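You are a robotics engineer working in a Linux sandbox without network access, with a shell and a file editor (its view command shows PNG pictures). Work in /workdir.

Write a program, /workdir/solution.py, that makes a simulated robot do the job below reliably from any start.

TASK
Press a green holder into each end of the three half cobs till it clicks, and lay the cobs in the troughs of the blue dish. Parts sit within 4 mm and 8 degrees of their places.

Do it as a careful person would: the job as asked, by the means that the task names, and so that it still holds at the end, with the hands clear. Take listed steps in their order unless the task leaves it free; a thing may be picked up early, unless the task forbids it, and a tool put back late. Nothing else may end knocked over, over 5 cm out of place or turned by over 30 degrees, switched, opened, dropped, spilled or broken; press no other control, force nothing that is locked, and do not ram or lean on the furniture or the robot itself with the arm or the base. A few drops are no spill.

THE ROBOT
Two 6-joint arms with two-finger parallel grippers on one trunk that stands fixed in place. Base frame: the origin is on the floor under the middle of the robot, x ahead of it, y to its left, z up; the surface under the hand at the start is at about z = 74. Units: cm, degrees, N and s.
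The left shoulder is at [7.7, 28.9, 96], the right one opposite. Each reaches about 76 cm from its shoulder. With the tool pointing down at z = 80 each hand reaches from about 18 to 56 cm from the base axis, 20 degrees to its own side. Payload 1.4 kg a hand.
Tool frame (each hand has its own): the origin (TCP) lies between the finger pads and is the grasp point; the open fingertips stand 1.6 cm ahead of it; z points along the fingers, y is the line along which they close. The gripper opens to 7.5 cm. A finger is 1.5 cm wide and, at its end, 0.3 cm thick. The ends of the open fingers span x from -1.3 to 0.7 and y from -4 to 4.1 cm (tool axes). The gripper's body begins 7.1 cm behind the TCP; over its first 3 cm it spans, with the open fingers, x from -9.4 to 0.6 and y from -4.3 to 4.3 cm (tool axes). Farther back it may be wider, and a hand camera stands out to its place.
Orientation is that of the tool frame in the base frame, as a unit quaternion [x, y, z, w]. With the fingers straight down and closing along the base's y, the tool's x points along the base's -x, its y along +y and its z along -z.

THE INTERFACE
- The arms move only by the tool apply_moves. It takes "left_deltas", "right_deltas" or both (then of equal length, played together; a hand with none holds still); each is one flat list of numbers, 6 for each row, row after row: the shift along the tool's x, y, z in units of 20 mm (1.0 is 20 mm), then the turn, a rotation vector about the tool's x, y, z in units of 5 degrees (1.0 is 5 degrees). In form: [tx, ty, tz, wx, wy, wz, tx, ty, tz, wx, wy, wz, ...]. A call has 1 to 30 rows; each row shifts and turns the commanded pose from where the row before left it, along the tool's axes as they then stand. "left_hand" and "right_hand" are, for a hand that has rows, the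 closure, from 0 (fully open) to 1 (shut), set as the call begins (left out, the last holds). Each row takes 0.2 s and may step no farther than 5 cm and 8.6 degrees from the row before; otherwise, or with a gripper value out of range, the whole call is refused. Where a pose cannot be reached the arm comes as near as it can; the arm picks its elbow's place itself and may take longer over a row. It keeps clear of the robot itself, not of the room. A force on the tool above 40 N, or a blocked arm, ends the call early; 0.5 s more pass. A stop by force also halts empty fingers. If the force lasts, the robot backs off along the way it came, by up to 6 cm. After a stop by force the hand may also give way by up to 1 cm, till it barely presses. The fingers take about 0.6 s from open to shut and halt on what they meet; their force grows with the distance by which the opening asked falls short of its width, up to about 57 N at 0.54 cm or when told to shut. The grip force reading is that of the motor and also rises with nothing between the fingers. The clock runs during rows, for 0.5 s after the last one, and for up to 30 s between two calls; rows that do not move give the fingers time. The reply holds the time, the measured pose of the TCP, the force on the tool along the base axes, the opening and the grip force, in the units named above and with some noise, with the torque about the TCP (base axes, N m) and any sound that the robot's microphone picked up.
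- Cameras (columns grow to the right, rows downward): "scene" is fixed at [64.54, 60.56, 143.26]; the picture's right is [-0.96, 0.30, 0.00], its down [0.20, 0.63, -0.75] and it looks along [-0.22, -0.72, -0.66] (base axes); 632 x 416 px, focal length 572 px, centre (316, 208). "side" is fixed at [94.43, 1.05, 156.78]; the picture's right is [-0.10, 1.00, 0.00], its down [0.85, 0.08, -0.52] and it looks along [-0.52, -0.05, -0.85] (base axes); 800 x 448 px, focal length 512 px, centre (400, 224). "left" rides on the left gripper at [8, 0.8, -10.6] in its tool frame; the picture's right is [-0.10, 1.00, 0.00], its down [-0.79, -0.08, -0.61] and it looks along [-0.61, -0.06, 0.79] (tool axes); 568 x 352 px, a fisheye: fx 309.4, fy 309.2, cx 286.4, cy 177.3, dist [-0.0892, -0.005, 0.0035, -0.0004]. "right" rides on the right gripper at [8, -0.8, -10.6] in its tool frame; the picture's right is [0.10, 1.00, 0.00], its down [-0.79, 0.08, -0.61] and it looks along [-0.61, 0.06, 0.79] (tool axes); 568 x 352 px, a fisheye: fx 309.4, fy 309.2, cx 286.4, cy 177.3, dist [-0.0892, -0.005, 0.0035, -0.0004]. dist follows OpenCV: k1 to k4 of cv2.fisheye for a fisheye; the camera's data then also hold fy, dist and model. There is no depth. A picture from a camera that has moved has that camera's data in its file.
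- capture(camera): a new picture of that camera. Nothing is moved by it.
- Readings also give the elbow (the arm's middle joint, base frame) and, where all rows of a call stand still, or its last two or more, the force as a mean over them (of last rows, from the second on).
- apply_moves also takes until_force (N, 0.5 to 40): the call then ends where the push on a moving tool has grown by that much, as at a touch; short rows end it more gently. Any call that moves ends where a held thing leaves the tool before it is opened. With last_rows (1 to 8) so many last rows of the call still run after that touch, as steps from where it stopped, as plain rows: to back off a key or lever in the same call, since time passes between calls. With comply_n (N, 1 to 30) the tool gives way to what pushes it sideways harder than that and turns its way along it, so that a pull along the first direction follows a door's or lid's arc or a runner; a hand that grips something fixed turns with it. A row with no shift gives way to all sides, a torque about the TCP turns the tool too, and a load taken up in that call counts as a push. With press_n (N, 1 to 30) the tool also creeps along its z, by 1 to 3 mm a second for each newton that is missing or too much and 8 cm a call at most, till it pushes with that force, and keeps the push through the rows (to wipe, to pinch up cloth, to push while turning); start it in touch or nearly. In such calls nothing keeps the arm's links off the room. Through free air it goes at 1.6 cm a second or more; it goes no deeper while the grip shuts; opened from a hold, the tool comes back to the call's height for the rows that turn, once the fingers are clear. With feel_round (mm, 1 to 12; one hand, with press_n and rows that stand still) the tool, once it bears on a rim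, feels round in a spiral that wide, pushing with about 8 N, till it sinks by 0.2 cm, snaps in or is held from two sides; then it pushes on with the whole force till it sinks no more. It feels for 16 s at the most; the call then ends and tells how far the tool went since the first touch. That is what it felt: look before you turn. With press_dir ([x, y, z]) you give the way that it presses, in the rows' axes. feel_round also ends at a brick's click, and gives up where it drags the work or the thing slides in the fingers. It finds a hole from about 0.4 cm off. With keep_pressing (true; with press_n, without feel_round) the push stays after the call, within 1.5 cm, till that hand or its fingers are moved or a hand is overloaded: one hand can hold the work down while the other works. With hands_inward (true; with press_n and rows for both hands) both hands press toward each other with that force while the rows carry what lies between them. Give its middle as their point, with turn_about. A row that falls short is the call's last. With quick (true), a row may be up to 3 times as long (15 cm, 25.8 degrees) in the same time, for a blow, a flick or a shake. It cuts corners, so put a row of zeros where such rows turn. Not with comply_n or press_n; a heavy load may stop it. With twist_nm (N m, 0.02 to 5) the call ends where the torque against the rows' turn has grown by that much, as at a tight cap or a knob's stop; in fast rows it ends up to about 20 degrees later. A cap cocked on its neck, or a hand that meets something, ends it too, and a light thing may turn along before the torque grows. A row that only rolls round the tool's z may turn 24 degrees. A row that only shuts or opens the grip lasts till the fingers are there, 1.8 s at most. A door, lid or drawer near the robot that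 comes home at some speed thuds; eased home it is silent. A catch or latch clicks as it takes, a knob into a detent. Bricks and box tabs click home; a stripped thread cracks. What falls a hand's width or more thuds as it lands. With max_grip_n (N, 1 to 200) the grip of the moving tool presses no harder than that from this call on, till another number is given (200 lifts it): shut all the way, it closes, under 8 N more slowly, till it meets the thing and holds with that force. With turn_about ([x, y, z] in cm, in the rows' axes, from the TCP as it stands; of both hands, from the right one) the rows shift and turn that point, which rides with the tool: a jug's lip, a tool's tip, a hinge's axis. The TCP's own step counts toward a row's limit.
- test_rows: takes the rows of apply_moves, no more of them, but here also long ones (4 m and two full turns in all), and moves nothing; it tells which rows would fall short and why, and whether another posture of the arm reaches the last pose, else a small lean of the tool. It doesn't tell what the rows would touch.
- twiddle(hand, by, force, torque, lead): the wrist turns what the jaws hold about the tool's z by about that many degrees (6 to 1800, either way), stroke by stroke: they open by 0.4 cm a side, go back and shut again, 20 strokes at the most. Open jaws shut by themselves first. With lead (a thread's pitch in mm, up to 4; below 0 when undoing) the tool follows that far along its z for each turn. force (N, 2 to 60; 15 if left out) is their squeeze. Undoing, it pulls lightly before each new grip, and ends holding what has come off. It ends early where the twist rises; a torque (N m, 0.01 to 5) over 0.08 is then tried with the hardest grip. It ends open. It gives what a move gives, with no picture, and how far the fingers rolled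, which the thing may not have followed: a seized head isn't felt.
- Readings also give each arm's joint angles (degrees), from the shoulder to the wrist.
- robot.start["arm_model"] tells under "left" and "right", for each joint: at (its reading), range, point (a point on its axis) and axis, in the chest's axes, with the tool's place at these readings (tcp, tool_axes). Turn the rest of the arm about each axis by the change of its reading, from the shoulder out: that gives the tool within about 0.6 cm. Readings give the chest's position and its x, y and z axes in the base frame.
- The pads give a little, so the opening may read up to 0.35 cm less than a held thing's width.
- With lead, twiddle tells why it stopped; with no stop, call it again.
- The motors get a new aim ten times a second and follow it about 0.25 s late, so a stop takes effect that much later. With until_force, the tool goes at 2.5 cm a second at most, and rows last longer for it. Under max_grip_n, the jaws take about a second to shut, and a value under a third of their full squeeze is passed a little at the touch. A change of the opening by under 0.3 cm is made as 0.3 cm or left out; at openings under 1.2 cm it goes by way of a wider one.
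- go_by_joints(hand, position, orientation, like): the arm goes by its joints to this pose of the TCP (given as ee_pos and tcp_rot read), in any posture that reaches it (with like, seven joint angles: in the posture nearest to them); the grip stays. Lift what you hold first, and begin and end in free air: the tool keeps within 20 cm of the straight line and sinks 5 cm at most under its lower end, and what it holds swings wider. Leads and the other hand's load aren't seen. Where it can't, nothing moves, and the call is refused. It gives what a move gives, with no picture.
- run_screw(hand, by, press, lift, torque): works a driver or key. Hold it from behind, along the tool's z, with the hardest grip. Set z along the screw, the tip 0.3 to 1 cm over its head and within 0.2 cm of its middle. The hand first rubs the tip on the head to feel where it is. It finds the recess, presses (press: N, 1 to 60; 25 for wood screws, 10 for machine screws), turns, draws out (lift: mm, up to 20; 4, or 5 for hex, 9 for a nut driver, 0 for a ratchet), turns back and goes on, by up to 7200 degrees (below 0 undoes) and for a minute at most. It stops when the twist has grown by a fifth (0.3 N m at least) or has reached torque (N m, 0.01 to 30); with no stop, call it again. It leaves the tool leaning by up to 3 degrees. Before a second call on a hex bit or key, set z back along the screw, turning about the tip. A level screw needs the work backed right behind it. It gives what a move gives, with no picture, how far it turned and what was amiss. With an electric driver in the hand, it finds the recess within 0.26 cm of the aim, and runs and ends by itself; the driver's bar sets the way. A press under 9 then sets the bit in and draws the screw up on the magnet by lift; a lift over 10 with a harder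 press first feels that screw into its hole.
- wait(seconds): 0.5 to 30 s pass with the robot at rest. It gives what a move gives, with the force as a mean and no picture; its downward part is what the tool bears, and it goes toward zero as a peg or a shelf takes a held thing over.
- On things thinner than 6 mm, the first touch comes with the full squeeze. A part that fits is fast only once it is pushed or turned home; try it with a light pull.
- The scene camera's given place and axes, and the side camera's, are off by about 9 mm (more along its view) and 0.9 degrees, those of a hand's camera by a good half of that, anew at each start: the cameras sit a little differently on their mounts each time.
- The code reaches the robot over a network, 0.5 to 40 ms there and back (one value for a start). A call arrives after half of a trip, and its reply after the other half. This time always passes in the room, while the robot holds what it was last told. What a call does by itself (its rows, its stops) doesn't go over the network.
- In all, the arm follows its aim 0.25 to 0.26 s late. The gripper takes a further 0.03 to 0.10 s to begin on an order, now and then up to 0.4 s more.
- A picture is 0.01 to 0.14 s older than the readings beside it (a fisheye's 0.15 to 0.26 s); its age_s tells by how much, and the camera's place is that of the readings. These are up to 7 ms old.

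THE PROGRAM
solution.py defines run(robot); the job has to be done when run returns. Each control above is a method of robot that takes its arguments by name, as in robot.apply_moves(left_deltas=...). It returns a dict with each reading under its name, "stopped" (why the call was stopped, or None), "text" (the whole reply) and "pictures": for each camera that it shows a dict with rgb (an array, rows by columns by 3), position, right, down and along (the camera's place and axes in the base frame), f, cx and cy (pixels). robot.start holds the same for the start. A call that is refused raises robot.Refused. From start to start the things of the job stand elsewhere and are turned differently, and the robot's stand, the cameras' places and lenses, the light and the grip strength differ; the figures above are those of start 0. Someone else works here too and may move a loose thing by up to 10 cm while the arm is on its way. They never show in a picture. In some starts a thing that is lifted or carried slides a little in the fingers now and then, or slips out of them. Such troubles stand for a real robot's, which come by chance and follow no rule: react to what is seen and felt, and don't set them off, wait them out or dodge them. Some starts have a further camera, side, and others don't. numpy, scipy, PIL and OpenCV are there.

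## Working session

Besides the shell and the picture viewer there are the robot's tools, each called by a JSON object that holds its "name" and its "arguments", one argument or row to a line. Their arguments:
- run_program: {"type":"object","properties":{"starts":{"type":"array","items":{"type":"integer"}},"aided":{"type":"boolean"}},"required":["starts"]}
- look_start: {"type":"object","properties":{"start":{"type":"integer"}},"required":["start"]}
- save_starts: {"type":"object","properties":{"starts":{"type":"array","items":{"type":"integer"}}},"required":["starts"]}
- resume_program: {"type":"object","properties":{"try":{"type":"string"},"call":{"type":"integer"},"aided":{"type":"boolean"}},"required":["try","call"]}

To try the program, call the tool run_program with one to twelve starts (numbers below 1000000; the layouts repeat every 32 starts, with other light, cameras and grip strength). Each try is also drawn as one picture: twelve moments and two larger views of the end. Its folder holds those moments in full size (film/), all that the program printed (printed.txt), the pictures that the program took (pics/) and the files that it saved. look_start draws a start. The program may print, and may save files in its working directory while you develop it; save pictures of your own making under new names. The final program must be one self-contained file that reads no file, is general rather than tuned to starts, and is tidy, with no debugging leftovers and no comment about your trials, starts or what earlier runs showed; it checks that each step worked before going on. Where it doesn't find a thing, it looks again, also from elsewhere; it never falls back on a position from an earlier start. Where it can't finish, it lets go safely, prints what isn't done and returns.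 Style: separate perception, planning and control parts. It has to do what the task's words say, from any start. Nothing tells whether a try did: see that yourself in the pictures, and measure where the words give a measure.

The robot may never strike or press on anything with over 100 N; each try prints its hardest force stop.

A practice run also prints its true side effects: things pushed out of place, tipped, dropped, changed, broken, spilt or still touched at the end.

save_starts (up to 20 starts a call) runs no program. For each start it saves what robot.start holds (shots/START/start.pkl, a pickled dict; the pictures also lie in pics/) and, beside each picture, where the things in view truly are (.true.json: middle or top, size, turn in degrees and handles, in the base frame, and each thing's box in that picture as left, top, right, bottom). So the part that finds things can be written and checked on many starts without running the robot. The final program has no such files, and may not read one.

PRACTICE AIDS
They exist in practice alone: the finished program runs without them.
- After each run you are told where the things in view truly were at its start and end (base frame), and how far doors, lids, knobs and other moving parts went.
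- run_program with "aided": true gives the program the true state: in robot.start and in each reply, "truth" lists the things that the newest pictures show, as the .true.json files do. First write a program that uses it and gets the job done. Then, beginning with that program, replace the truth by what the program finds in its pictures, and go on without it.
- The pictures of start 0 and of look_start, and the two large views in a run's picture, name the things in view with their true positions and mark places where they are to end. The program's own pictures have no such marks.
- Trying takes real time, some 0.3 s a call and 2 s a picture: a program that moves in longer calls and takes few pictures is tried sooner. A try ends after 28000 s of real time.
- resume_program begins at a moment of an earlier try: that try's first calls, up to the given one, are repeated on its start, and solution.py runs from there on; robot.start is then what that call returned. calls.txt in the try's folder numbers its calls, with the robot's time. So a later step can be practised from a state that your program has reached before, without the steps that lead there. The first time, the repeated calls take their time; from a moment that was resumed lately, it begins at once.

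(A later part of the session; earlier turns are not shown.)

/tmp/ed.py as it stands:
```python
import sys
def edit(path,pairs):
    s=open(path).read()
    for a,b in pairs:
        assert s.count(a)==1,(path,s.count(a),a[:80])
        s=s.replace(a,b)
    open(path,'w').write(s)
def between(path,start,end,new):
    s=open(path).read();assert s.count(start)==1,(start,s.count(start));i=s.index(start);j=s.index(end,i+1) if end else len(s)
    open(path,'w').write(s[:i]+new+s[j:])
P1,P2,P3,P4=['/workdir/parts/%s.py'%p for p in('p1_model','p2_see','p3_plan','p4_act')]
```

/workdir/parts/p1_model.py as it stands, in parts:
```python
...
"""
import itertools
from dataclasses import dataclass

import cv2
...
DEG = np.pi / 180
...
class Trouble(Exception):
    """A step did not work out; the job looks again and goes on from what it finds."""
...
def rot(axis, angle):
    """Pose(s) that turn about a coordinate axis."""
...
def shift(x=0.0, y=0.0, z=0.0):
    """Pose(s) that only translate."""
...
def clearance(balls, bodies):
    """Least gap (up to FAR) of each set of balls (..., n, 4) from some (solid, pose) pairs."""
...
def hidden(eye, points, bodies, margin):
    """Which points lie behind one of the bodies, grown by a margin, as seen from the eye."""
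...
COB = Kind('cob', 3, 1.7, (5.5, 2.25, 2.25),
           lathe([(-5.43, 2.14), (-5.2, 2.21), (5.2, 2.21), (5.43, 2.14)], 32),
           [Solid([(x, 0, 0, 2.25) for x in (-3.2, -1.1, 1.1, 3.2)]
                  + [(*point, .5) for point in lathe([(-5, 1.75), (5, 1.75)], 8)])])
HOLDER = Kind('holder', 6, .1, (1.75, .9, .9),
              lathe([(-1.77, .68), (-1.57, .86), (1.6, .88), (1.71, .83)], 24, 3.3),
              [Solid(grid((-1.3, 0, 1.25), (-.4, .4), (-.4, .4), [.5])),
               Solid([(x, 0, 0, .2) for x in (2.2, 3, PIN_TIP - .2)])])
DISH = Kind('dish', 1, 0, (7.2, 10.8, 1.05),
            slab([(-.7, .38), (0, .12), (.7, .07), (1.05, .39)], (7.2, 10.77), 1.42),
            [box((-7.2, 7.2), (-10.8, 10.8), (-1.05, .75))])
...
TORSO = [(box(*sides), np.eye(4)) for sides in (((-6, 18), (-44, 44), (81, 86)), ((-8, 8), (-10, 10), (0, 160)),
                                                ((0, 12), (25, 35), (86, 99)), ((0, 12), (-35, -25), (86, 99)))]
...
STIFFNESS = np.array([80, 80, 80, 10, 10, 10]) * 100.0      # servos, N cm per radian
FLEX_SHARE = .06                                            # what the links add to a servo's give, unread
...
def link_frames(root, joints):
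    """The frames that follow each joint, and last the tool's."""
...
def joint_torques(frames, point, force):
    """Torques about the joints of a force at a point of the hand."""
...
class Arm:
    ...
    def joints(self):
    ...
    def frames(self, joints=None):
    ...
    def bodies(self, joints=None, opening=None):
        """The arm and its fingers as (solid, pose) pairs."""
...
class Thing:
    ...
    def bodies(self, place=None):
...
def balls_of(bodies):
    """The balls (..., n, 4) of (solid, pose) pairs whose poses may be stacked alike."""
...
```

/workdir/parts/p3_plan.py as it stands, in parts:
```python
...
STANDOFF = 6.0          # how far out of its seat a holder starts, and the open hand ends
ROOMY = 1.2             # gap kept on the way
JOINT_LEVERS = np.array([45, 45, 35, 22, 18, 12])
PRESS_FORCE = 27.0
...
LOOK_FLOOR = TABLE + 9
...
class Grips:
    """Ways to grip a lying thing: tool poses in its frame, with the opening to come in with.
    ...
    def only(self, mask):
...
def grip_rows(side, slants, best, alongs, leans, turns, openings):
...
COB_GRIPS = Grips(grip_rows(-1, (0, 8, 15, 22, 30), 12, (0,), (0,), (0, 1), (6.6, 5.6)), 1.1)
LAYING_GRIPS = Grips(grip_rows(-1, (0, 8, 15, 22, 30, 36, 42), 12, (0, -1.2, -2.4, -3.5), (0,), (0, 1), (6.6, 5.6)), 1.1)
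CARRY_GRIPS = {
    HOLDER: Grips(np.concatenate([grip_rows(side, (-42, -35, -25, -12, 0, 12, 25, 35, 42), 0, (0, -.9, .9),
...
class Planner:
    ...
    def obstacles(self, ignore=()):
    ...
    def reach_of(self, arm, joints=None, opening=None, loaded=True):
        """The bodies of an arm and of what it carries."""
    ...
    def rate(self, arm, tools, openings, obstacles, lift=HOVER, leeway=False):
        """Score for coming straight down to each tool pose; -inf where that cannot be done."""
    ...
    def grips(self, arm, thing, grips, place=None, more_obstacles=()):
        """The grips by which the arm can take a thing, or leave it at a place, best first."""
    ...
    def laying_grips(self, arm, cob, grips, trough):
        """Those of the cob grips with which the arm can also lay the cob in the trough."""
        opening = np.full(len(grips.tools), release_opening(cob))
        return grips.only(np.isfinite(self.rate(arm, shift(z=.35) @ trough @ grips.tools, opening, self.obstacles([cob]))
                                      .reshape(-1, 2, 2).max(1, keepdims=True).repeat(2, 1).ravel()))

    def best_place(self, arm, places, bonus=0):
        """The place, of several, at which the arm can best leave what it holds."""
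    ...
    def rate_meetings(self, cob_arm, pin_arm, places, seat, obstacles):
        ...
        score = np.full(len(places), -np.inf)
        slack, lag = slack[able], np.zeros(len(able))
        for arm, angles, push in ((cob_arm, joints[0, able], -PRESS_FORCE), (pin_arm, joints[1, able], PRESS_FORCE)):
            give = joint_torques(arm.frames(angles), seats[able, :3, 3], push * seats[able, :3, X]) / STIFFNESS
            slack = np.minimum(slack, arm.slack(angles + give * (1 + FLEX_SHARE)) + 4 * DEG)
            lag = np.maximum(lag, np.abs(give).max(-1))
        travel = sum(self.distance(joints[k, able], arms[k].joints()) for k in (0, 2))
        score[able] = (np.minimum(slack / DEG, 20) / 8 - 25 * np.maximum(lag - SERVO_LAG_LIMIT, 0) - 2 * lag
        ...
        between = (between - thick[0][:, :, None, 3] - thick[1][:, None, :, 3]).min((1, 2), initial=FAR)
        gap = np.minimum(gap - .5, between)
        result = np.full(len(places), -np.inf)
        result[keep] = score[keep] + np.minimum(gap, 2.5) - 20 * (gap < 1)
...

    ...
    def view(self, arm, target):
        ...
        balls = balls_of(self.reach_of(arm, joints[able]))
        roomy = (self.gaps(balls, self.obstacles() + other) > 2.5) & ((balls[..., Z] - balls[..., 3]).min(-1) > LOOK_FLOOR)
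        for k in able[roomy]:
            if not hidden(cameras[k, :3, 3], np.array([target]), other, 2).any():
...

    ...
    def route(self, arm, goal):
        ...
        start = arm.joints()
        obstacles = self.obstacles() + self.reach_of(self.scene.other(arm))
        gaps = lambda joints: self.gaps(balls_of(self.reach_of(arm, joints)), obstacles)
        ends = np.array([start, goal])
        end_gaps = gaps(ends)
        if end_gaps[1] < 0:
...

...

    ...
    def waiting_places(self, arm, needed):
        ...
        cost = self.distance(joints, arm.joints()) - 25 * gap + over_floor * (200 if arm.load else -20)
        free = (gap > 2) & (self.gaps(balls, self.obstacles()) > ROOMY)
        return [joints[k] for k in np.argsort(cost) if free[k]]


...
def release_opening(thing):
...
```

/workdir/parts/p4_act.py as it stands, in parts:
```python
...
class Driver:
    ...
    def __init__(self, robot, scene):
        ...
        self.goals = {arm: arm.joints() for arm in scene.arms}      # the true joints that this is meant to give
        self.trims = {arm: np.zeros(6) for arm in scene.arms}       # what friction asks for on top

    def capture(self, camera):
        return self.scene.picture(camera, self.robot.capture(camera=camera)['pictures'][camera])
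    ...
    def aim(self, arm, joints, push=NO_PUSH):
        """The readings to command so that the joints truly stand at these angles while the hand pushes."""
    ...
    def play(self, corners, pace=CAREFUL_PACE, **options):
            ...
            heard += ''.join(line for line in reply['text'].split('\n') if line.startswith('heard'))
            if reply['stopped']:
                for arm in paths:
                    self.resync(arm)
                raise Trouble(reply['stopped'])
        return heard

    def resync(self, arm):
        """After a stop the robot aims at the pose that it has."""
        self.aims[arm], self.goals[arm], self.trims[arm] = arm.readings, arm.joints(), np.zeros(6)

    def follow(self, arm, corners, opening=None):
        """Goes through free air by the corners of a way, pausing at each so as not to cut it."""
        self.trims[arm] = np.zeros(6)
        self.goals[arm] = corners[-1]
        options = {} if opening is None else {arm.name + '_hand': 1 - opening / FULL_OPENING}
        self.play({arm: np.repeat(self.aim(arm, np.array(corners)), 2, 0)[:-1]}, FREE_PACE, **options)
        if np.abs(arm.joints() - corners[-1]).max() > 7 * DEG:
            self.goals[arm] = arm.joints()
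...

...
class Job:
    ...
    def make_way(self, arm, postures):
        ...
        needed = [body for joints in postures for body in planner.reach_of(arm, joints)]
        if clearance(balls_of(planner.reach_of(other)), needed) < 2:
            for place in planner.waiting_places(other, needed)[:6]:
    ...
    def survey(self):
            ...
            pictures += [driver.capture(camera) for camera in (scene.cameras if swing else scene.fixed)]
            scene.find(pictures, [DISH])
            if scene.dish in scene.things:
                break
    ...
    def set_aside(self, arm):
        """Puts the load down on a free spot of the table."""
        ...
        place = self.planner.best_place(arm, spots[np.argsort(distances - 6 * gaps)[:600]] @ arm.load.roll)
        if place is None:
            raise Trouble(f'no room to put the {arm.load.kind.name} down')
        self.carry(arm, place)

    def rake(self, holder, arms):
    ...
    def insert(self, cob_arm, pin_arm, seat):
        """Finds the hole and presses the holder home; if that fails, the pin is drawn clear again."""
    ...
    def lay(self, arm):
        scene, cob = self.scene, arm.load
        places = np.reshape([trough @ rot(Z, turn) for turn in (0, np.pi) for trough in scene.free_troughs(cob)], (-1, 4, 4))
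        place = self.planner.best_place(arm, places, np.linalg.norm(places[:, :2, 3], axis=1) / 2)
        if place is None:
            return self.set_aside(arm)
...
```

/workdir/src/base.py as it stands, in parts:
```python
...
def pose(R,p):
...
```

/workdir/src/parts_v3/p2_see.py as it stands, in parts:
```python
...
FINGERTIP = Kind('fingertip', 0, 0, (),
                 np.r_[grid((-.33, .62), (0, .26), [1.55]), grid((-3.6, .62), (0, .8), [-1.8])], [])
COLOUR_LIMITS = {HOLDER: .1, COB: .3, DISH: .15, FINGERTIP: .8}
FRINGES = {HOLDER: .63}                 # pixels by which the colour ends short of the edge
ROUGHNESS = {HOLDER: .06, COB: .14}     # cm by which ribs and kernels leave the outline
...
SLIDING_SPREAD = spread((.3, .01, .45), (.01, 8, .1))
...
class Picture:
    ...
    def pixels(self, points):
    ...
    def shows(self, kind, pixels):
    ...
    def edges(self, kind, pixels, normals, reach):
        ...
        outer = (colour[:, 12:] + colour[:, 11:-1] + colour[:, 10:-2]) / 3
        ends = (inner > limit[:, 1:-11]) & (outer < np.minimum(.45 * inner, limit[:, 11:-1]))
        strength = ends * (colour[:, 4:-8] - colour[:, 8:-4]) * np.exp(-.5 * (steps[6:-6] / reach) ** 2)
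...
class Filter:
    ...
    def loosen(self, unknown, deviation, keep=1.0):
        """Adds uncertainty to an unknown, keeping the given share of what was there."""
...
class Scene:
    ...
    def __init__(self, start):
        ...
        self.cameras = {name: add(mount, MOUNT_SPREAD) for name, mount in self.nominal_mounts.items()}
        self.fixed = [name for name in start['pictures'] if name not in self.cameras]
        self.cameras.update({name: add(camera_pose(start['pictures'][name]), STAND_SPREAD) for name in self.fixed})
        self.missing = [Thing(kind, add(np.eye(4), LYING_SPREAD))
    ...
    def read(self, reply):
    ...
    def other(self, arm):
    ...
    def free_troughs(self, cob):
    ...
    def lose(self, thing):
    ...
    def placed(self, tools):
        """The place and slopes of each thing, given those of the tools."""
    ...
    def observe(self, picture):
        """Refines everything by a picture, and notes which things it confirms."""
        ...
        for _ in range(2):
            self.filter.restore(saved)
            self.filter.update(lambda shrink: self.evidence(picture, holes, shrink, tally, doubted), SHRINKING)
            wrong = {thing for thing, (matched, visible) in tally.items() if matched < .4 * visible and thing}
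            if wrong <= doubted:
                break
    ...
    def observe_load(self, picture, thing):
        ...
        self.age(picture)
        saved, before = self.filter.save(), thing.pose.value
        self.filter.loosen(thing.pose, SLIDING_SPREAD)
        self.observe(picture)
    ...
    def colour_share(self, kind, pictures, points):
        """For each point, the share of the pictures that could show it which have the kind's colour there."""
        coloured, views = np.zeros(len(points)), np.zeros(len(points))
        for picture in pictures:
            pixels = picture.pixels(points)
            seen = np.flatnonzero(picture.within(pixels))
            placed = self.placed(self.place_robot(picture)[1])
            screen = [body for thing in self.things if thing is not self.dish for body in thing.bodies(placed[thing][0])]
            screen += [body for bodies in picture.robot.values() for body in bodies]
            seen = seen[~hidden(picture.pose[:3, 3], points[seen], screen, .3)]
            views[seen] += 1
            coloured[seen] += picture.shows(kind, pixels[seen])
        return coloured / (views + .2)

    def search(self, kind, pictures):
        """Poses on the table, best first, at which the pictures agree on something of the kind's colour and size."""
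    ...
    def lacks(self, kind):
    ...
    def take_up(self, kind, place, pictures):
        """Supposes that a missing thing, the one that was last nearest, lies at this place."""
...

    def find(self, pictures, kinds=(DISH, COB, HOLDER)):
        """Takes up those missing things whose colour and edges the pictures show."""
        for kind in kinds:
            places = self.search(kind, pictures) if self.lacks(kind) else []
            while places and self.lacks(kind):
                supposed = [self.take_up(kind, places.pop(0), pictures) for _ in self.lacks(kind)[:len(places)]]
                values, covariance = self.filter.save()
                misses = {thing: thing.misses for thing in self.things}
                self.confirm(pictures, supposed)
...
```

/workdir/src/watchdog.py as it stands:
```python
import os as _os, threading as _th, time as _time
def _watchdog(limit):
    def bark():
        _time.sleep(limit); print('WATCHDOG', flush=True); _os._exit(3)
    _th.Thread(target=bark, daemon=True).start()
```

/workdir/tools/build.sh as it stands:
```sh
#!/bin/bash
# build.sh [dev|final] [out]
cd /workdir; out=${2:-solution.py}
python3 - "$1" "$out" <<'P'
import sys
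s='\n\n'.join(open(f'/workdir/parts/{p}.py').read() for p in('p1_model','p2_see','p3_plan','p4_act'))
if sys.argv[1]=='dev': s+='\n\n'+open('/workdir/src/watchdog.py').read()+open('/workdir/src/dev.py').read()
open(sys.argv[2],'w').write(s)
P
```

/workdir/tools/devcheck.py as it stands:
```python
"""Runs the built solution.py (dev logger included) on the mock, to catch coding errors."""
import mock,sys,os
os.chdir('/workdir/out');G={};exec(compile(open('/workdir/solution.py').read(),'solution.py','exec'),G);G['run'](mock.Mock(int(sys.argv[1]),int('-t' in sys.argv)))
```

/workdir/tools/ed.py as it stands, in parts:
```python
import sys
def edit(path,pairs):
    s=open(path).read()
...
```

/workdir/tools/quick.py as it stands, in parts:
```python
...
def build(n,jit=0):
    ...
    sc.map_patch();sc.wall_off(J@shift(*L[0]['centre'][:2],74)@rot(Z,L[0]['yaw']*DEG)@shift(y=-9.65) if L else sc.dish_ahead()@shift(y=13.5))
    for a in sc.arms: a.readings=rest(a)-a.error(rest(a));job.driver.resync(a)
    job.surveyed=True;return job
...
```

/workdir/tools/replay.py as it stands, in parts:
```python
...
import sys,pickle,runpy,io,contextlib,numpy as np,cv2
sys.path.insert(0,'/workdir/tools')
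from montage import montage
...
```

```bash
cd /workdir && python3 - <<'E'
import sys;sys.path.insert(0,'/workdir/tools')
from ed import *
edit(P1,[('import itertools\n','import itertools\nimport re\n')])
edit(P2,[
('''COLOUR_LIMITS = {HOLDER: .1, COB: .3, DISH: .15, FINGERTIP: .8}
''','''COLOUR_LIMITS = {HOLDER: .1, COB: .3, DISH: .3, FINGERTIP: .8}
GLOSS = {DISH: .5}                      # share of that limit to which reflections may thin the colour at an edge
'''),
('''        ends = (inner > limit[:, 1:-11]) & (outer''','''        ends = (inner > GLOSS.get(kind, 1) * limit[:, 1:-11]) & (outer'''),
('''        self.fixed = [name for name in start['pictures'] if name not in self.cameras]
''','''        self.fixed = sorted(set(start['pictures']) - set(self.cameras), key=lambda name: name != 'scene')
'''),
('''        saved, before = self.filter.save(), thing.pose.value
        self.filter.loosen(thing.pose, SLIDING_SPREAD)''','''        saved, before = self.save(), thing.pose.value
        self.filter.loosen(thing.pose, SLIDING_SPREAD)'''),
('''            self.filter.restore(saved)
            self.observe(picture)

    def find_pin''','''            self.restore(saved)
            self.observe(picture)

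    def save(self):
        return self.filter.save(), {thing: (thing.misses, thing.pin_votes) for thing in self.things}

    def restore(self, saved):
        """Takes back what pictures have told since the state was saved."""
        self.filter.restore(saved[0])
        for thing, counts in saved[1].items():
            thing.misses, thing.pin_votes = counts

    def find_pin'''),
('''        """For each point, the share of the pictures that could show it which have the kind's colour there."""
        coloured, views = np.zeros(len(points)), np.zeros(len(points))
''','''        """For each point, the share of the pictures that could show it which have the kind's colour there.

        Cobs may lie in the dish, so their colour speaks for the dish too.
        """
        coloured, views = np.zeros(len(points)), np.zeros(len(points))
        covering = [thing for thing in self.things if thing is not self.dish and (thing.arm or kind is not DISH)]
'''),
('''            screen = [body for thing in self.things if thing is not self.dish for body in thing.bodies(placed[thing][0])]
            screen += [body for bodies in picture.robot.values() for body in bodies]
            seen = seen[~hidden(picture.pose[:3, 3], points[seen], screen, .3)]
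            views[seen] += 1
            coloured[seen] += picture.shows(kind, pixels[seen])
''','''            screen = [body for thing in covering for body in thing.bodies(placed[thing][0])]
            screen += [body for bodies in picture.robot.values() for body in bodies]
            seen = seen[~hidden(picture.pose[:3, 3], points[seen], screen, .3)]
            views[seen] += 1
            coloured[seen] += picture.shows(kind, pixels[seen]) + .6 * (kind is DISH) * picture.shows(COB, pixels[seen])
'''),
('''            places = self.search(kind, pictures) if self.lacks(kind) else []
''','''            places = self.search(kind, pictures) if self.lacks(kind) else []
            if kind is DISH and self.lacks(kind):
                places += [self.dish.place()] * self.all_seen
                places = sorted(places, key=lambda place: self.support(place, pictures))[-1:]
'''),
('''    def find(self, pictures, kinds''','''    def support(self, place, pictures):
        """How well the pictures would bear out the missing dish at about this place."""
        saved, matches = self.save(), []
        self.take_up(DISH, place, pictures)
        for picture in pictures:
            self.observe(picture)
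            matches.append(self.dish.match)
        self.lose(self.dish)
        self.restore(saved)
        return np.nansum(np.array(matches) - .4)

    def find(self, pictures, kinds'''),
])
edit(P3,[
('''LAYING_GRIPS = Grips(grip_rows(-1, (0, 8, 15, 22, 30, 36, 42), 12, (0, -1.2, -2.4, -3.5), (0,), (0, 1), (6.6, 5.6)), 1.1)
''','''LAYING_GRIPS = Grips(grip_rows(-1, (0, 8, 15, 22, 30, 36, 42), 12, (0, -1.2, -2.4, -3.5), (0, -10, 10), (0, 1),
                               (6.6, 5.6)), 1.1)
LAYING_ROLLS = rot(X, np.radians([0, -6, 6]))
'''),
('''        opening = np.full(len(grips.tools), release_opening(cob))
        return grips.only(np.isfinite(self.rate(arm, shift(z=.35) @ trough @ grips.tools, opening, self.obstacles([cob]))
                                      .reshape(-1, 2, 2).max(1, keepdims=True).repeat(2, 1).ravel()))
''','''        tools = (shift(z=.35) @ trough @ LAYING_ROLLS[:, None] @ grips.tools).reshape(-1, 4, 4)
        score = self.rate(arm, tools, np.full(len(tools), release_opening(cob)), self.obstacles([cob]))
        either_way_round = np.isfinite(score).reshape(len(LAYING_ROLLS), -1, 2, 2).any((0, 2))
        return grips.only(either_way_round.repeat(2, 0).ravel())

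    def laying_place(self, arm):
        """The pose in a free trough, far ones first, at which the arm can best leave its cob; or None."""
        places = [trough @ roll @ rot(Z, turn) for trough in self.scene.free_troughs(arm.load)
                  for roll in LAYING_ROLLS for turn in (0, np.pi)]
        places = np.reshape(places, (-1, 4, 4))
        return self.best_place(arm, places, np.linalg.norm(places[:, :2, 3], axis=1) / 2 - 8 * abs(places[:, Z, Y]))
'''),
('''ROOMY = 1.2             # gap kept on the way
''','''ROOMY = 1.2             # gap kept on the way,
ARMS_APART = 3.3        # and the wider one from the other arm
'''),
('''        obstacles = self.obstacles() + self.reach_of(self.scene.other(arm))
        gaps = lambda joints: self.gaps(balls_of(self.reach_of(arm, joints)), obstacles)
        ends = np.array([start, goal])
''','''        obstacles, other = self.obstacles(), self.reach_of(self.scene.other(arm))

        def gaps(joints):
            balls = balls_of(self.reach_of(arm, joints))
            return np.minimum(self.gaps(balls, obstacles), clearance(balls, other) * ROOMY / ARMS_APART)

        ends = np.array([start, goal])
'''),
('''        free = (gap > 2) & (self.gaps(balls, self.obstacles()) > ROOMY)''','''        free = (gap > min(ARMS_APART, gap.max() - .2)) & (self.gaps(balls, self.obstacles()) > ROOMY)'''),
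('''        roomy = (self.gaps(balls, self.obstacles() + other) > 2.5) & ((balls[..., Z] - balls[..., 3]).min(-1) > LOOK_FLOOR)
''','''        roomy = ((self.gaps(balls, self.obstacles()) > 2.5) & (clearance(balls, other) > ARMS_APART)
                 & ((balls[..., Z] - balls[..., 3]).min(-1) > LOOK_FLOOR))
'''),
('''        slack, lag = slack[able], np.zeros(len(able))
        for arm, angles, push in ((cob_arm, joints[0, able], -PRESS_FORCE), (pin_arm, joints[1, able], PRESS_FORCE)):
            give = joint_torques(arm.frames(angles), seats[able, :3, 3], push * seats[able, :3, X]) / STIFFNESS
            slack = np.minimum(slack, arm.slack(angles + give * (1 + FLEX_SHARE)) + 4 * DEG)
            lag = np.maximum(lag, np.abs(give).max(-1))
''','''        slack, lag, aims = slack[able], np.zeros(len(able)), joints[:2].copy()
        for arm, angles, push in ((cob_arm, aims[0], -PRESS_FORCE), (pin_arm, aims[1], PRESS_FORCE)):
            give = joint_torques(arm.frames(angles[able]), seats[able, :3, 3], push * seats[able, :3, X]) / STIFFNESS
            angles[able] += give * (1 + FLEX_SHARE)
            slack = np.minimum(slack, arm.slack(angles[able]) + 4 * DEG)
            lag = np.maximum(lag, np.abs(give).max(-1))
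'''),
('''        gap = np.minimum(gap - .5, between)
''','''        aimed = [balls_of(arm.bodies(angles[keep] - arm.zero.value)) for arm, angles in zip(arms, aims)]
        gap = np.min([gap - .5, between, *(clearance(some, TORSO) for some in aimed)], 0)
'''),
])
edit(P4,[
('''        self.trims = {arm: np.zeros(6) for arm in scene.arms}       # what friction asks for on top
''','''        self.trims = {arm: np.zeros(6) for arm in scene.arms}       # what friction asks for on top
        self.adrift = []                                            # arms whose command is not exactly known
'''),
('''            if reply['stopped']:
                for arm in paths:
                    self.resync(arm)
                raise Trouble(reply['stopped'])
        return heard

    def resync(self, arm):
        """After a stop the robot aims at the pose that it has."""
        self.aims[arm], self.goals[arm], self.trims[arm] = arm.readings, arm.joints(), np.zeros(6)
''','''            short = re.search(r'out of reach.*?row (\\d+).*', reply['text'])
            if reply['stopped'] or short:
                for arm, aims in stretches.items():
                    self.take_over(arm, arm.readings if reply['stopped'] else aims[:int(short[1])][-1])
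                self.adrift = [] if reply['stopped'] else list(paths)
                raise Trouble(reply['stopped'] or short[0])
        return heard

    def take_over(self, arm, aim):
        """Goes on from where a call has ended early: after a stop the robot aims at the pose that it has."""
        self.aims[arm], self.goals[arm], self.trims[arm] = aim, arm.joints(), np.zeros(6)

    def anchor(self, arm):
        """Commands the pose that the arm has in free air as a whole, so that rows start from a known one again."""
        self.take_over(arm, self.aim(arm, arm.joints()))
        tool = link_frames(arm.nominal_root, self.aims[arm])[-1]
        try:
            self.scene.read(self.robot.go_by_joints(hand=arm.name, position=tool[:3, 3].tolist(),
                                                    orientation=Rotation.from_matrix(tool[:3, :3]).as_quat().tolist()))
            self.adrift.remove(arm)
        except self.robot.Refused as refusal:
            print('Trouble:', refusal)
'''),
('''        self.trims[arm] = np.zeros(6)
        self.goals[arm] = corners[-1]
''','''        self.trims[arm] = np.zeros(6)
        if arm in self.adrift:
            self.anchor(arm)
        self.goals[arm] = corners[-1]
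'''),
('''        if clearance(balls_of(planner.reach_of(other)), needed) < 2:''','''        if clearance(balls_of(planner.reach_of(other)), needed) < ARMS_APART:'''),
('''            scene.find(pictures, [DISH])
''','''            scene.find(pictures if swing else pictures[:1], [DISH])
'''),
('''        places = np.reshape([trough @ rot(Z, turn) for turn in (0, np.pi) for trough in scene.free_troughs(cob)], (-1, 4, 4))
        place = self.planner.best_place(arm, places, np.linalg.norm(places[:, :2, 3], axis=1) / 2)
''','''        place = self.planner.laying_place(arm)
'''),
])
E
sed -i 's/job.driver.resync(a)/job.driver.take_over(a,a.readings)/' tools/quick.py; grep -n "resync" -r tools/*.py src/dev.py parts; cd tools && (timeout 570 python3 quick.py $(seq 0 15) -m > /tmp/q0.txt 2>&1 & timeout 570 python3 quick.py $(seq 16 31) -m > /tmp/q1.txt 2>&1; wait; cat /tmp/q0.txt /tmp/q1.txt)
```

```text
0 OK 17s {'dr': 2, 'ca': 6, 'se': 0} cobs L R R L {}
1 OK 13s {'dr': 1, 'ca': 2, 'se': 0} cobs R R L {}
2 OK 22s {'dr': 2, 'ca': 6, 'se': 0} cobs L R R R {}
3 OK 24s {'dr': 2, 'ca': 5, 'se': 0} cobs L L R R L {}
4 OK 17s {'dr': 1, 'ca': 5, 'se': 0} cobs R R L {}
5 OK 14s {'dr': 1, 'ca': 6, 'se': 0} cobs L R R L {}
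6 OK 27s {'dr': 2, 'ca': 6, 'se': 0} cobs L R R R {}
7 OK 16s {'dr': 1, 'ca': 4, 'se': 0} cobs R R L {}
8 OK 11s {'dr': 0, 'ca': 5, 'se': 0} cobs R R L {}
9 OK 13s {'dr': 1, 'ca': 4, 'se': 0} cobs R R L {}
10 OK 17s {'dr': 1, 'ca': 5, 'se': 0} cobs R R L {}
11 OK 9s {'dr': 0, 'ca': 3, 'se': 0} cobs R L L R {}
12 OK 10s {'dr': 0, 'ca': 5, 'se': 0} cobs R R L {}
13 OK 13s {'dr': 0, 'ca': 6, 'se': 0} cobs L L L {}
14 OK 10s {'dr': 0, 'ca': 6, 'se': 0} cobs L L L {}
15 OK 36s {'dr': 3, 'ca': 7, 'se': 1} cobs R R L R {}
16 OK 9s {'dr': 0, 'ca': 4, 'se': 0} cobs R R L {}
17 OK 14s {'dr': 1, 'ca': 6, 'se': 0} cobs L R R L {}
18 OK 13s {'dr': 0, 'ca': 6, 'se': 0} cobs L L L {}
19 OK 15s {'dr': 2, 'ca': 4, 'se': 0} cobs L R L R {}
20 FAIL 56s {'dr': 2, 'ca': 40, 'se': 33} cobs L L R R L R R R R R R R R R R R R R R R R R R R R R R R R R R R R R R R {}
     d[61.6  6.3]@-137 c2[43.  -4.2]@-15 c2[57.1 11.1]@-137 c2[61.6  6.3]@43
21 OK 14s {'dr': 1, 'ca': 5, 'se': 0} cobs R R L {}
22 OK 11s {'dr': 0, 'ca': 6, 'se': 0} cobs L L L {}
23 FAIL 53s {'dr': 1, 'ca': 39, 'se': 34} cobs R R L L L L L L L L L L L L L L L L L L L L L L L L L L L L L L L L L L {}
     d[ 53.7 -10.6]@-134 c2[38.6 -0.4]@45 c2[ 58.4 -15.2]@46 c2[ 53.7 -10.6]@46
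24 OK 18s {'dr': 1, 'ca': 7, 'se': 0} cobs L R R L {}
25 OK 22s {'dr': 2, 'ca': 6, 'se': 0} cobs R L L R {}
26 OK 23s {'dr': 3, 'ca': 9, 'se': 2} cobs L L L R R L R {}
27 OK 17s {'dr': 1, 'ca': 6, 'se': 1} cobs L R R L R {}
28 OK 24s {'dr': 2, 'ca': 6, 'se': 0} cobs L L R R L {}
29 OK 15s {'dr': 1, 'ca': 6, 'se': 0} cobs R R L {}
30 OK 9s {'dr': 0, 'ca': 4, 'se': 0} cobs R R L {}
31 OK 11s {'dr': 0, 'ca': 7, 'se': 0} cobs L L L L {}
```

```bash
cd /workdir && python3 - <<'E'
import sys;sys.path.insert(0,'/workdir/tools')
from ed import *
edit(P3,[('''        places = [trough @ roll @ rot(Z, turn) for trough in self.scene.free_troughs(arm.load)
''','''        places = [trough @ roll @ rot(Z, turn) @ arm.load.roll for trough in self.scene.free_troughs(arm.load)
''')])
edit(P4,[('''        if place is None:
            return self.set_aside(arm)
        local =''','''        if place is None:
            cob.failures += 1
            return self.set_aside(arm)
        local =''')])
E
cd tools && (timeout 570 python3 quick.py 20 26 15 14 1 27 -m -j1 > /tmp/q0.txt 2>&1 & timeout 570 python3 quick.py 20 23 11 14 28 -m > /tmp/q1.txt 2>&1; wait; cat /tmp/q0.txt /tmp/q1.txt); sed -n 1,200p mock.py | cut -c1-260 | head -120
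```

```text
20 OK 22s {'dr': 1, 'ca': 9, 'se': 2} cobs L L R R L L {}
26 OK 19s {'dr': 2, 'ca': 9, 'se': 2} cobs L L L R R L L {}
15 OK 66s {'dr': 5, 'ca': 7, 'se': 1} cobs R R L R {}
14 OK 11s {'dr': 0, 'ca': 6, 'se': 0} cobs L L L {}
1 OK 13s {'dr': 1, 'ca': 2, 'se': 0} cobs R R L {}
27 OK 16s {'dr': 1, 'ca': 5, 'se': 0} cobs L R R L {}
20 OK 33s {'dr': 2, 'ca': 9, 'se': 2} cobs L L R R L L {}
23 OK 21s {'dr': 1, 'ca': 6, 'se': 1} cobs R R L L {}
11 OK 10s {'dr': 0, 'ca': 3, 'se': 0} cobs R L L R {}
14 OK 11s {'dr': 0, 'ca': 6, 'se': 0} cobs L L L {}
28 OK 24s {'dr': 2, 'ca': 6, 'se': 0} cobs L L R R L {}
"""Rough stand-in for the simulator: finds coding errors and planning dead ends."""
import os
os.environ['OMP_NUM_THREADS']=os.environ['OPENBLAS_NUM_THREADS']='1'
from lib import *
load(('p4_act',),globals());import lib;[globals().pop(k,0) for k in()]
load(('p1_model','p2_see','p3_plan','p4_act'),globals());cv2.setNumThreads(1)
from truth import things as truth_things
KIND={'corn dish':DISH,'half corn cob':COB,'corn holder':HOLDER}
class Refused(Exception): pass
def dense(P,n=4):
    h=ConvexHull(P+np.random.default_rng(0).normal(size=P.shape)*1e-6);e={tuple(sorted((s[i],s[(i+1)%3]))) for s in h.simplices for i in range(3)};e=np.array([x for x in e if np.linalg.norm(P[x[0]]-P[x[1]])>3] or [(0,0)])
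    return np.r_[P,np.concatenate([P[e[:,0]]*t+P[e[:,1]]*(1-t) for t in np.arange(1,n)/n])]
DENSE={k:dense(k.outline) for k in(DISH,COB,HOLDER)};SPH=FACES[:26]
class Mock:
    Refused=Refused
    def __init__(s,n,trouble=0):
        r=s.r=np.random.default_rng(n);s.trouble=trouble;st=pickle.load(open(f'/workdir/shots/{n%32}/start.pkl','rb'));tr=truth_things(n%32);s.st=st;s.arms={};s.aim={};s.fr={};s.mount={};s.cam={}
        for name,side in(('left',1),('right',-1)):
            U=lambda v:Unknown(v,0)
            a=s.arms[name]=Arm(name,U(shift(6,30*side,96)@from_step(r.normal(size=6)*ROOT_SPREAD*.6)),U(r.normal(size=6)*ZERO_SPREAD*.8),U(np.zeros(6)))
            a.readings=s.aim[name]=solve_joints(a.nominal_root,read_pose(st,a));s.fr[name]=np.zeros(6);a.bend=np.zeros(6)
            s.mount[name]=inverse(read_pose(st,a))@camera_pose(st['pictures'][name]);s.cam[name]=s.mount[name]@from_step(r.normal(size=6)*MOUNT_SPREAD*.7)
        for c in st['pictures']:
            if c not in s.cam: s.cam[c]=camera_pose(st['pictures'][c])@from_step(r.normal(size=6)*STAND_SPREAD*.7)
        s.things=[]
        for t in tr:
            if t['name'] in KIND:
                k=KIND[t['name']];T=shift(*t['centre'][:2],TABLE+k.half_size[2])@rot(Z,(t['yaw']+180*(k is HOLDER))*DEG);s.things.append(Thing(k,Unknown(T@shift(-1.1) if k is HOLDER else T,0)))
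        assert len(s.things)==10,len(s.things)
        s.dish=[t for t in s.things if t.kind is DISH][0];D=s.dish.place()[:2,3]
        L=[t for t in tr if t['name']=='leaflet' and np.linalg.norm(t['centre'][:2]-D)<35]
        s.leaf=shift(*L[0]['centre'][:2],74)@rot(Z,L[0]['yaw']*DEG)@shift(y=-9.65) if L else shift(z=-1.05)@s.dish.place()@shift(y=13.5)
        s.leaf=s.leaf@rot(X,-30*DEG);s.ink=np.c_[r.uniform(-19,19,150),np.zeros(150),r.uniform(2,28,150)]
        s.calls=s.pics=s.t=0;s.gap={};s.snap=r.uniform(12,24);s.depth=0;s.notes=[];s.start=s.reply();s.start['pictures']={c:s.render(c) for c in st['pictures']}
    def tool(s,a): return a.tool(a.joints()-a.bend)
    def place(s,t): return t.pose.value if t.arm is None else s.tool(t.arm)@t.pose.value
    def reply(s,text='',stopped=None):
        d=dict(stopped=stopped,text=text,time=s.t)
        for n,a in s.arms.items():
            T=link_frames(a.nominal_root,a.readings)[-1];d[n+'_ee_pos']=T[:3,3];d[n+'_tcp_rot']=Rotation.from_matrix(T[:3,:3]).as_quat();d[n+'_opening']=a.opening
        return d
    def render(s,c):
        data=dict(s.st['pictures'][c]);h,w=data['rgb'].shape[:2];data['rgb']=np.full((8,8,3),100);p=Picture(c,data)
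        if c in s.arms:
            a=s.arms[c];p.pose=s.tool(a)@s.cam[c];N=link_frames(a.nominal_root,a.readings)[-1]@s.mount[c]
            data.update(position=N[:3,3],right=N[:3,0],down=N[:3,1],along=N[:3,2])
        else: p.pose=s.cam[c]
        im=np.full((h*2,w*2,3),(170,165,160),np.uint8);items=[(300,transform(s.leaf,x+grid((-1,1),[0],(-.6,.6))),(60,60,60)) for x in s.ink]
        for t in s.things:
            for k,l in t.parts():
                T=s.place(t)@l;d=np.linalg.norm(T[:3,3]-p.pose[:3,3])
                items.append((250 if k is DISH else d,transform(T,DENSE[k]*(1-(k is HOLDER)*.63*d/p.focal[0]/np.array([1.75,.87,.87]))),{DISH:(40,70,130),COB:(200,160,40),HOLDER:(25,90,35)}[k]))
                if k is COB:
                    for e in(-1,1):
                        M=T@mouth(e)
                        if (M[:3,3]-p.pose[:3,3])@M[:3,0]>0: items+=[(d-.001,transform(M,lathe([(0,1.35)],16)),(190,175,130)),(d-.002,transform(M,lathe([(0,.2)],12)),(30,25,10))]
                if k is HOLDER and not l[:3,3].any(): items.append((np.linalg.norm(T[:3,:3]@[3,0,0]+T[:3,3]-p.pose[:3,3])+.1,transform(T,lathe([(1.75,.12),(4,.12)],6)),(90,90,90)))
        for n,a in s.arms.items():
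            B=a.bodies(a.joints()-a.bend)
            if n==c:
                for sd in(-1,1): items.append((12,transform(s.tool(a)@shift(y=sd*a.opening/2)@np.diag([1.,sd,1,1]),FINGERTIP.outline),(20,20,20)))
            else:
                for so,T in B:
                    b=transform(T,so.balls);items.append((np.linalg.norm(b[:,:3].mean(0)-p.pose[:3,3]),(b[:,None,:3]+SPH*b[:,None,3:]*.9).reshape(-1,3),(20,20,20)))
        for _,P,col in sorted(items,key=lambda x:-x[0]):
            q=transform(inverse(p.pose),P);q=q[q[:,2]>.3*np.linalg.norm(q,axis=1)]
            if len(q)>2: cv2.fillConvexPoly(im,cv2.convexHull((((p.project(q)+.5)*2-.5)*8).clip(-1e5,1e5).round().astype(np.int32)),col,8,3)
        data['rgb']=np.clip(cv2.GaussianBlur(cv2.resize(im,(w,h),interpolation=cv2.INTER_AREA),None,.6)+s.r.normal(size=(h,w,3))*2,0,255).astype(np.uint8);return data
    def capture(s,camera): s.pics+=1;return dict(pictures={camera:s.render(camera)},stopped=None,text='')
    def pose_arm(s,a,F=np.zeros(3)):
        q=s.aim[a.name]-s.fr[a.name]
        for _ in range(6):
            fr=a.frames(q+a.zero.value);pt=(fr[-1]@(a.load.pose.value if a.load else shift(*TIP)))[:3,3]
            g=joint_torques(fr,pt,F+UP*(a.load.kind.weight if a.load else 0))/STIFFNESS;q=s.aim[a.name]-s.fr[a.name]-g
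        a.readings=q;a.bend=FLEX_SHARE*joint_torques(fr,pt,F)/STIFFNESS;return abs(g).max()
    def pin(s,C,H):
        R=[inverse(s.place(C.load)@mouth(e))@s.place(H.load)@shift(PIN_TIP) for e in(-1,1)];k=int(np.argmin([np.linalg.norm(r[:3,3]) for r in R]))
        return 2*k-1,R[k][0,3],np.hypot(*R[k][1:3,3]),np.degrees(np.arccos(min(R[k][0,0],1)))
    def physics(s):
        out='';A=list(s.arms.values());K={a.load.kind:a for a in A if a.load};s.force=0
        if len(K)==2 and (s.depth>0 or getattr(s,'near',False)):
            C,H=K[COB],K[HOLDER];e,d,lat,ang=s.pin(C,H);ax=(s.place(C.load)@mouth(e))[:3,0]
            if s.depth<=0: s.hit=lat<.3 and ang<10;s.entry=(lat,ang)
            lo,hi=max(0,getattr(s,'F',0)-5),getattr(s,'F',0)+5
            for _ in range(10):
                F=(lo+hi)/2;lag=max(s.pose_arm(C,-F*ax),s.pose_arm(H,F*ax));d=s.pin(C,H)[1]
                lim=min(.5+max(F-3,0)*.5,1.6 if F<s.snap else 2.25) if s.hit else 0
                if d>max(lim,2.25 if s.depth>9 else 0): lo=F
                else: hi=F
            s.force=s.F=F
            if s.hit and d>2.19 and s.depth<9: out='heard: snap\n';s.depth=10;s.end=e;s.notes.append('snap%.2f/%.0f'%s.entry)
            elif s.depth<9: s.depth=max(d,0)
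            if lag>.5: s.notes.append('BLOCKED')
        else:
            s.F=0
            for a in A:
                s.pose_arm(a)
                if a.load:
                    l=inverse(s.dish.place())@s.place(a.load);low=TABLE+a.load.kind.half_size[2]+.75*(abs(l[0,3])<7 and abs(l[1,3])<11)
                    for F in np.arange(.1,4,.1):
                        if s.place(a.load)[2,3]>low-.01: break
                        s.pose_arm(a,-F*UP)
        if len(K)==2: e,d,lat,ang=s.pin(K[COB],K[HOLDER]);s.near=-1<d<3 and lat<2
        for a in A:
            if a.opening<.1 and not a.load:
                for t in s.things:
                    if t.kind is HOLDER and t.arm is None:
                        tip=(s.tool(a)@shift(*TIP))[:3,3];g=clearance(balls_of(a.bodies(a.joints()-a.bend)[-4:]),t.bodies()[:1])
                        if g<.1 or (getattr(a,'drags',None) is t and tip[2]<TABLE+1.9):
                            if getattr(a,'drags',None) is t: t.pose.value=shift(*.9*(tip-a.was)[:2])@t.pose.value
                            a.drags=t;a.was=tip
                        elif getattr(a,'drags',None) is t: a.drags=None
        return out
    def drop(s,a):
        t=a.load;T=s.place(t);a.load=t.arm=None
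        if s.depth>9 and t.kind is HOLDER:
            c=[b.load for b in s.arms.values() if b.load][0];c.holders[s.end]=mouth(s.end)@SEATED@rot(X,np.pi/2);s.things.remove(t)
        else:
            l=inverse(s.dish.place())@T;t.pose.value=shift(*T[:2,3],TABLE+t.kind.half_size[2])@rot(Z,heading(T))
            if abs(l[0,3])<7 and abs(l[1,3])<11 and t.kind is COB: t.pose.value=s.dish.place()@shift(l[0,3])@min(TROUGHS,key=lambda u:abs(u[1,3]-l[1,3]))@rot(Z,np.pi*(l[0,0]<0))
```

```bash
cd /workdir && tools/build.sh dev && timeout 500 python3 tools/devcheck.py 2 2>&1 | tail -15
```

```text
cpu 86 snaps 6 ['Done.']
```

```bash
cd /workdir && wc -l parts/*.py && cat tools/build.sh && cat tools/ends.py && ls runs | tail -12
```

```text
   359 parts/p1_model.py
   711 parts/p2_see.py
   479 parts/p3_plan.py
   673 parts/p4_act.py
  2222 total
#!/bin/bash
# build.sh [dev|final] [out]
cd /workdir; out=${2:-solution.py}
python3 - "$1" "$out" <<'P'
import sys
s='\n\n'.join(open(f'/workdir/parts/{p}.py').read() for p in('p1_model','p2_see','p3_plan','p4_act'))
if sys.argv[1]=='dev': s+='\n\n'+open('/workdir/src/watchdog.py').read()+open('/workdir/src/dev.py').read()
open(sys.argv[2],'w').write(s)
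P
"""ends.py RUN: judges the end state of aided tries from the last truth in their records."""
import sys,glob,pickle,numpy as np
def judge(T):
    d=[t for t in T if t['name']=='corn dish'];C=[t for t in T if t['name']=='half corn cob'];H=[t for t in T if t['name']=='corn holder']
    if not d: return 'no dish in view'
    a=np.radians(d[0]['yaw']);R=np.array([[np.cos(a),np.sin(a)],[-np.sin(a),np.cos(a)]]);out=[]
    for c in C:
        l=R@(np.array(c['centre'][:2])-d[0]['centre'][:2]);l[1]-=6.55*np.clip(round(l[1]/6.55),-1,1);ang=(c['yaw']-d[0]['yaw']+90)%180-90
        h=sorted(np.linalg.norm(np.array(x['centre'])-c['centre']) for x in H)[:2]
        out.append('(%.2f %.2f %.0f° z%.1f h %s)'%(*l,ang,c['centre'][2],' '.join('%.2f'%x for x in h)))
    return ' '.join(out)
if __name__=='__main__':
    for f in sorted(glob.glob(f'/workdir/runs/{sys.argv[1]}_start*/rec.pkl')):
        L=pickle.load(open(f,'rb'));T=max((r[2].get('truth',[]) for r in L[-5:]),key=len);print(f.split('/')[-2],judge(T))
019_start26
019_start28
020_start0
020_start14
020_start18
020_start2
020_start3
020_start31
020_start47
020_start5
020_start8
021_start0
```

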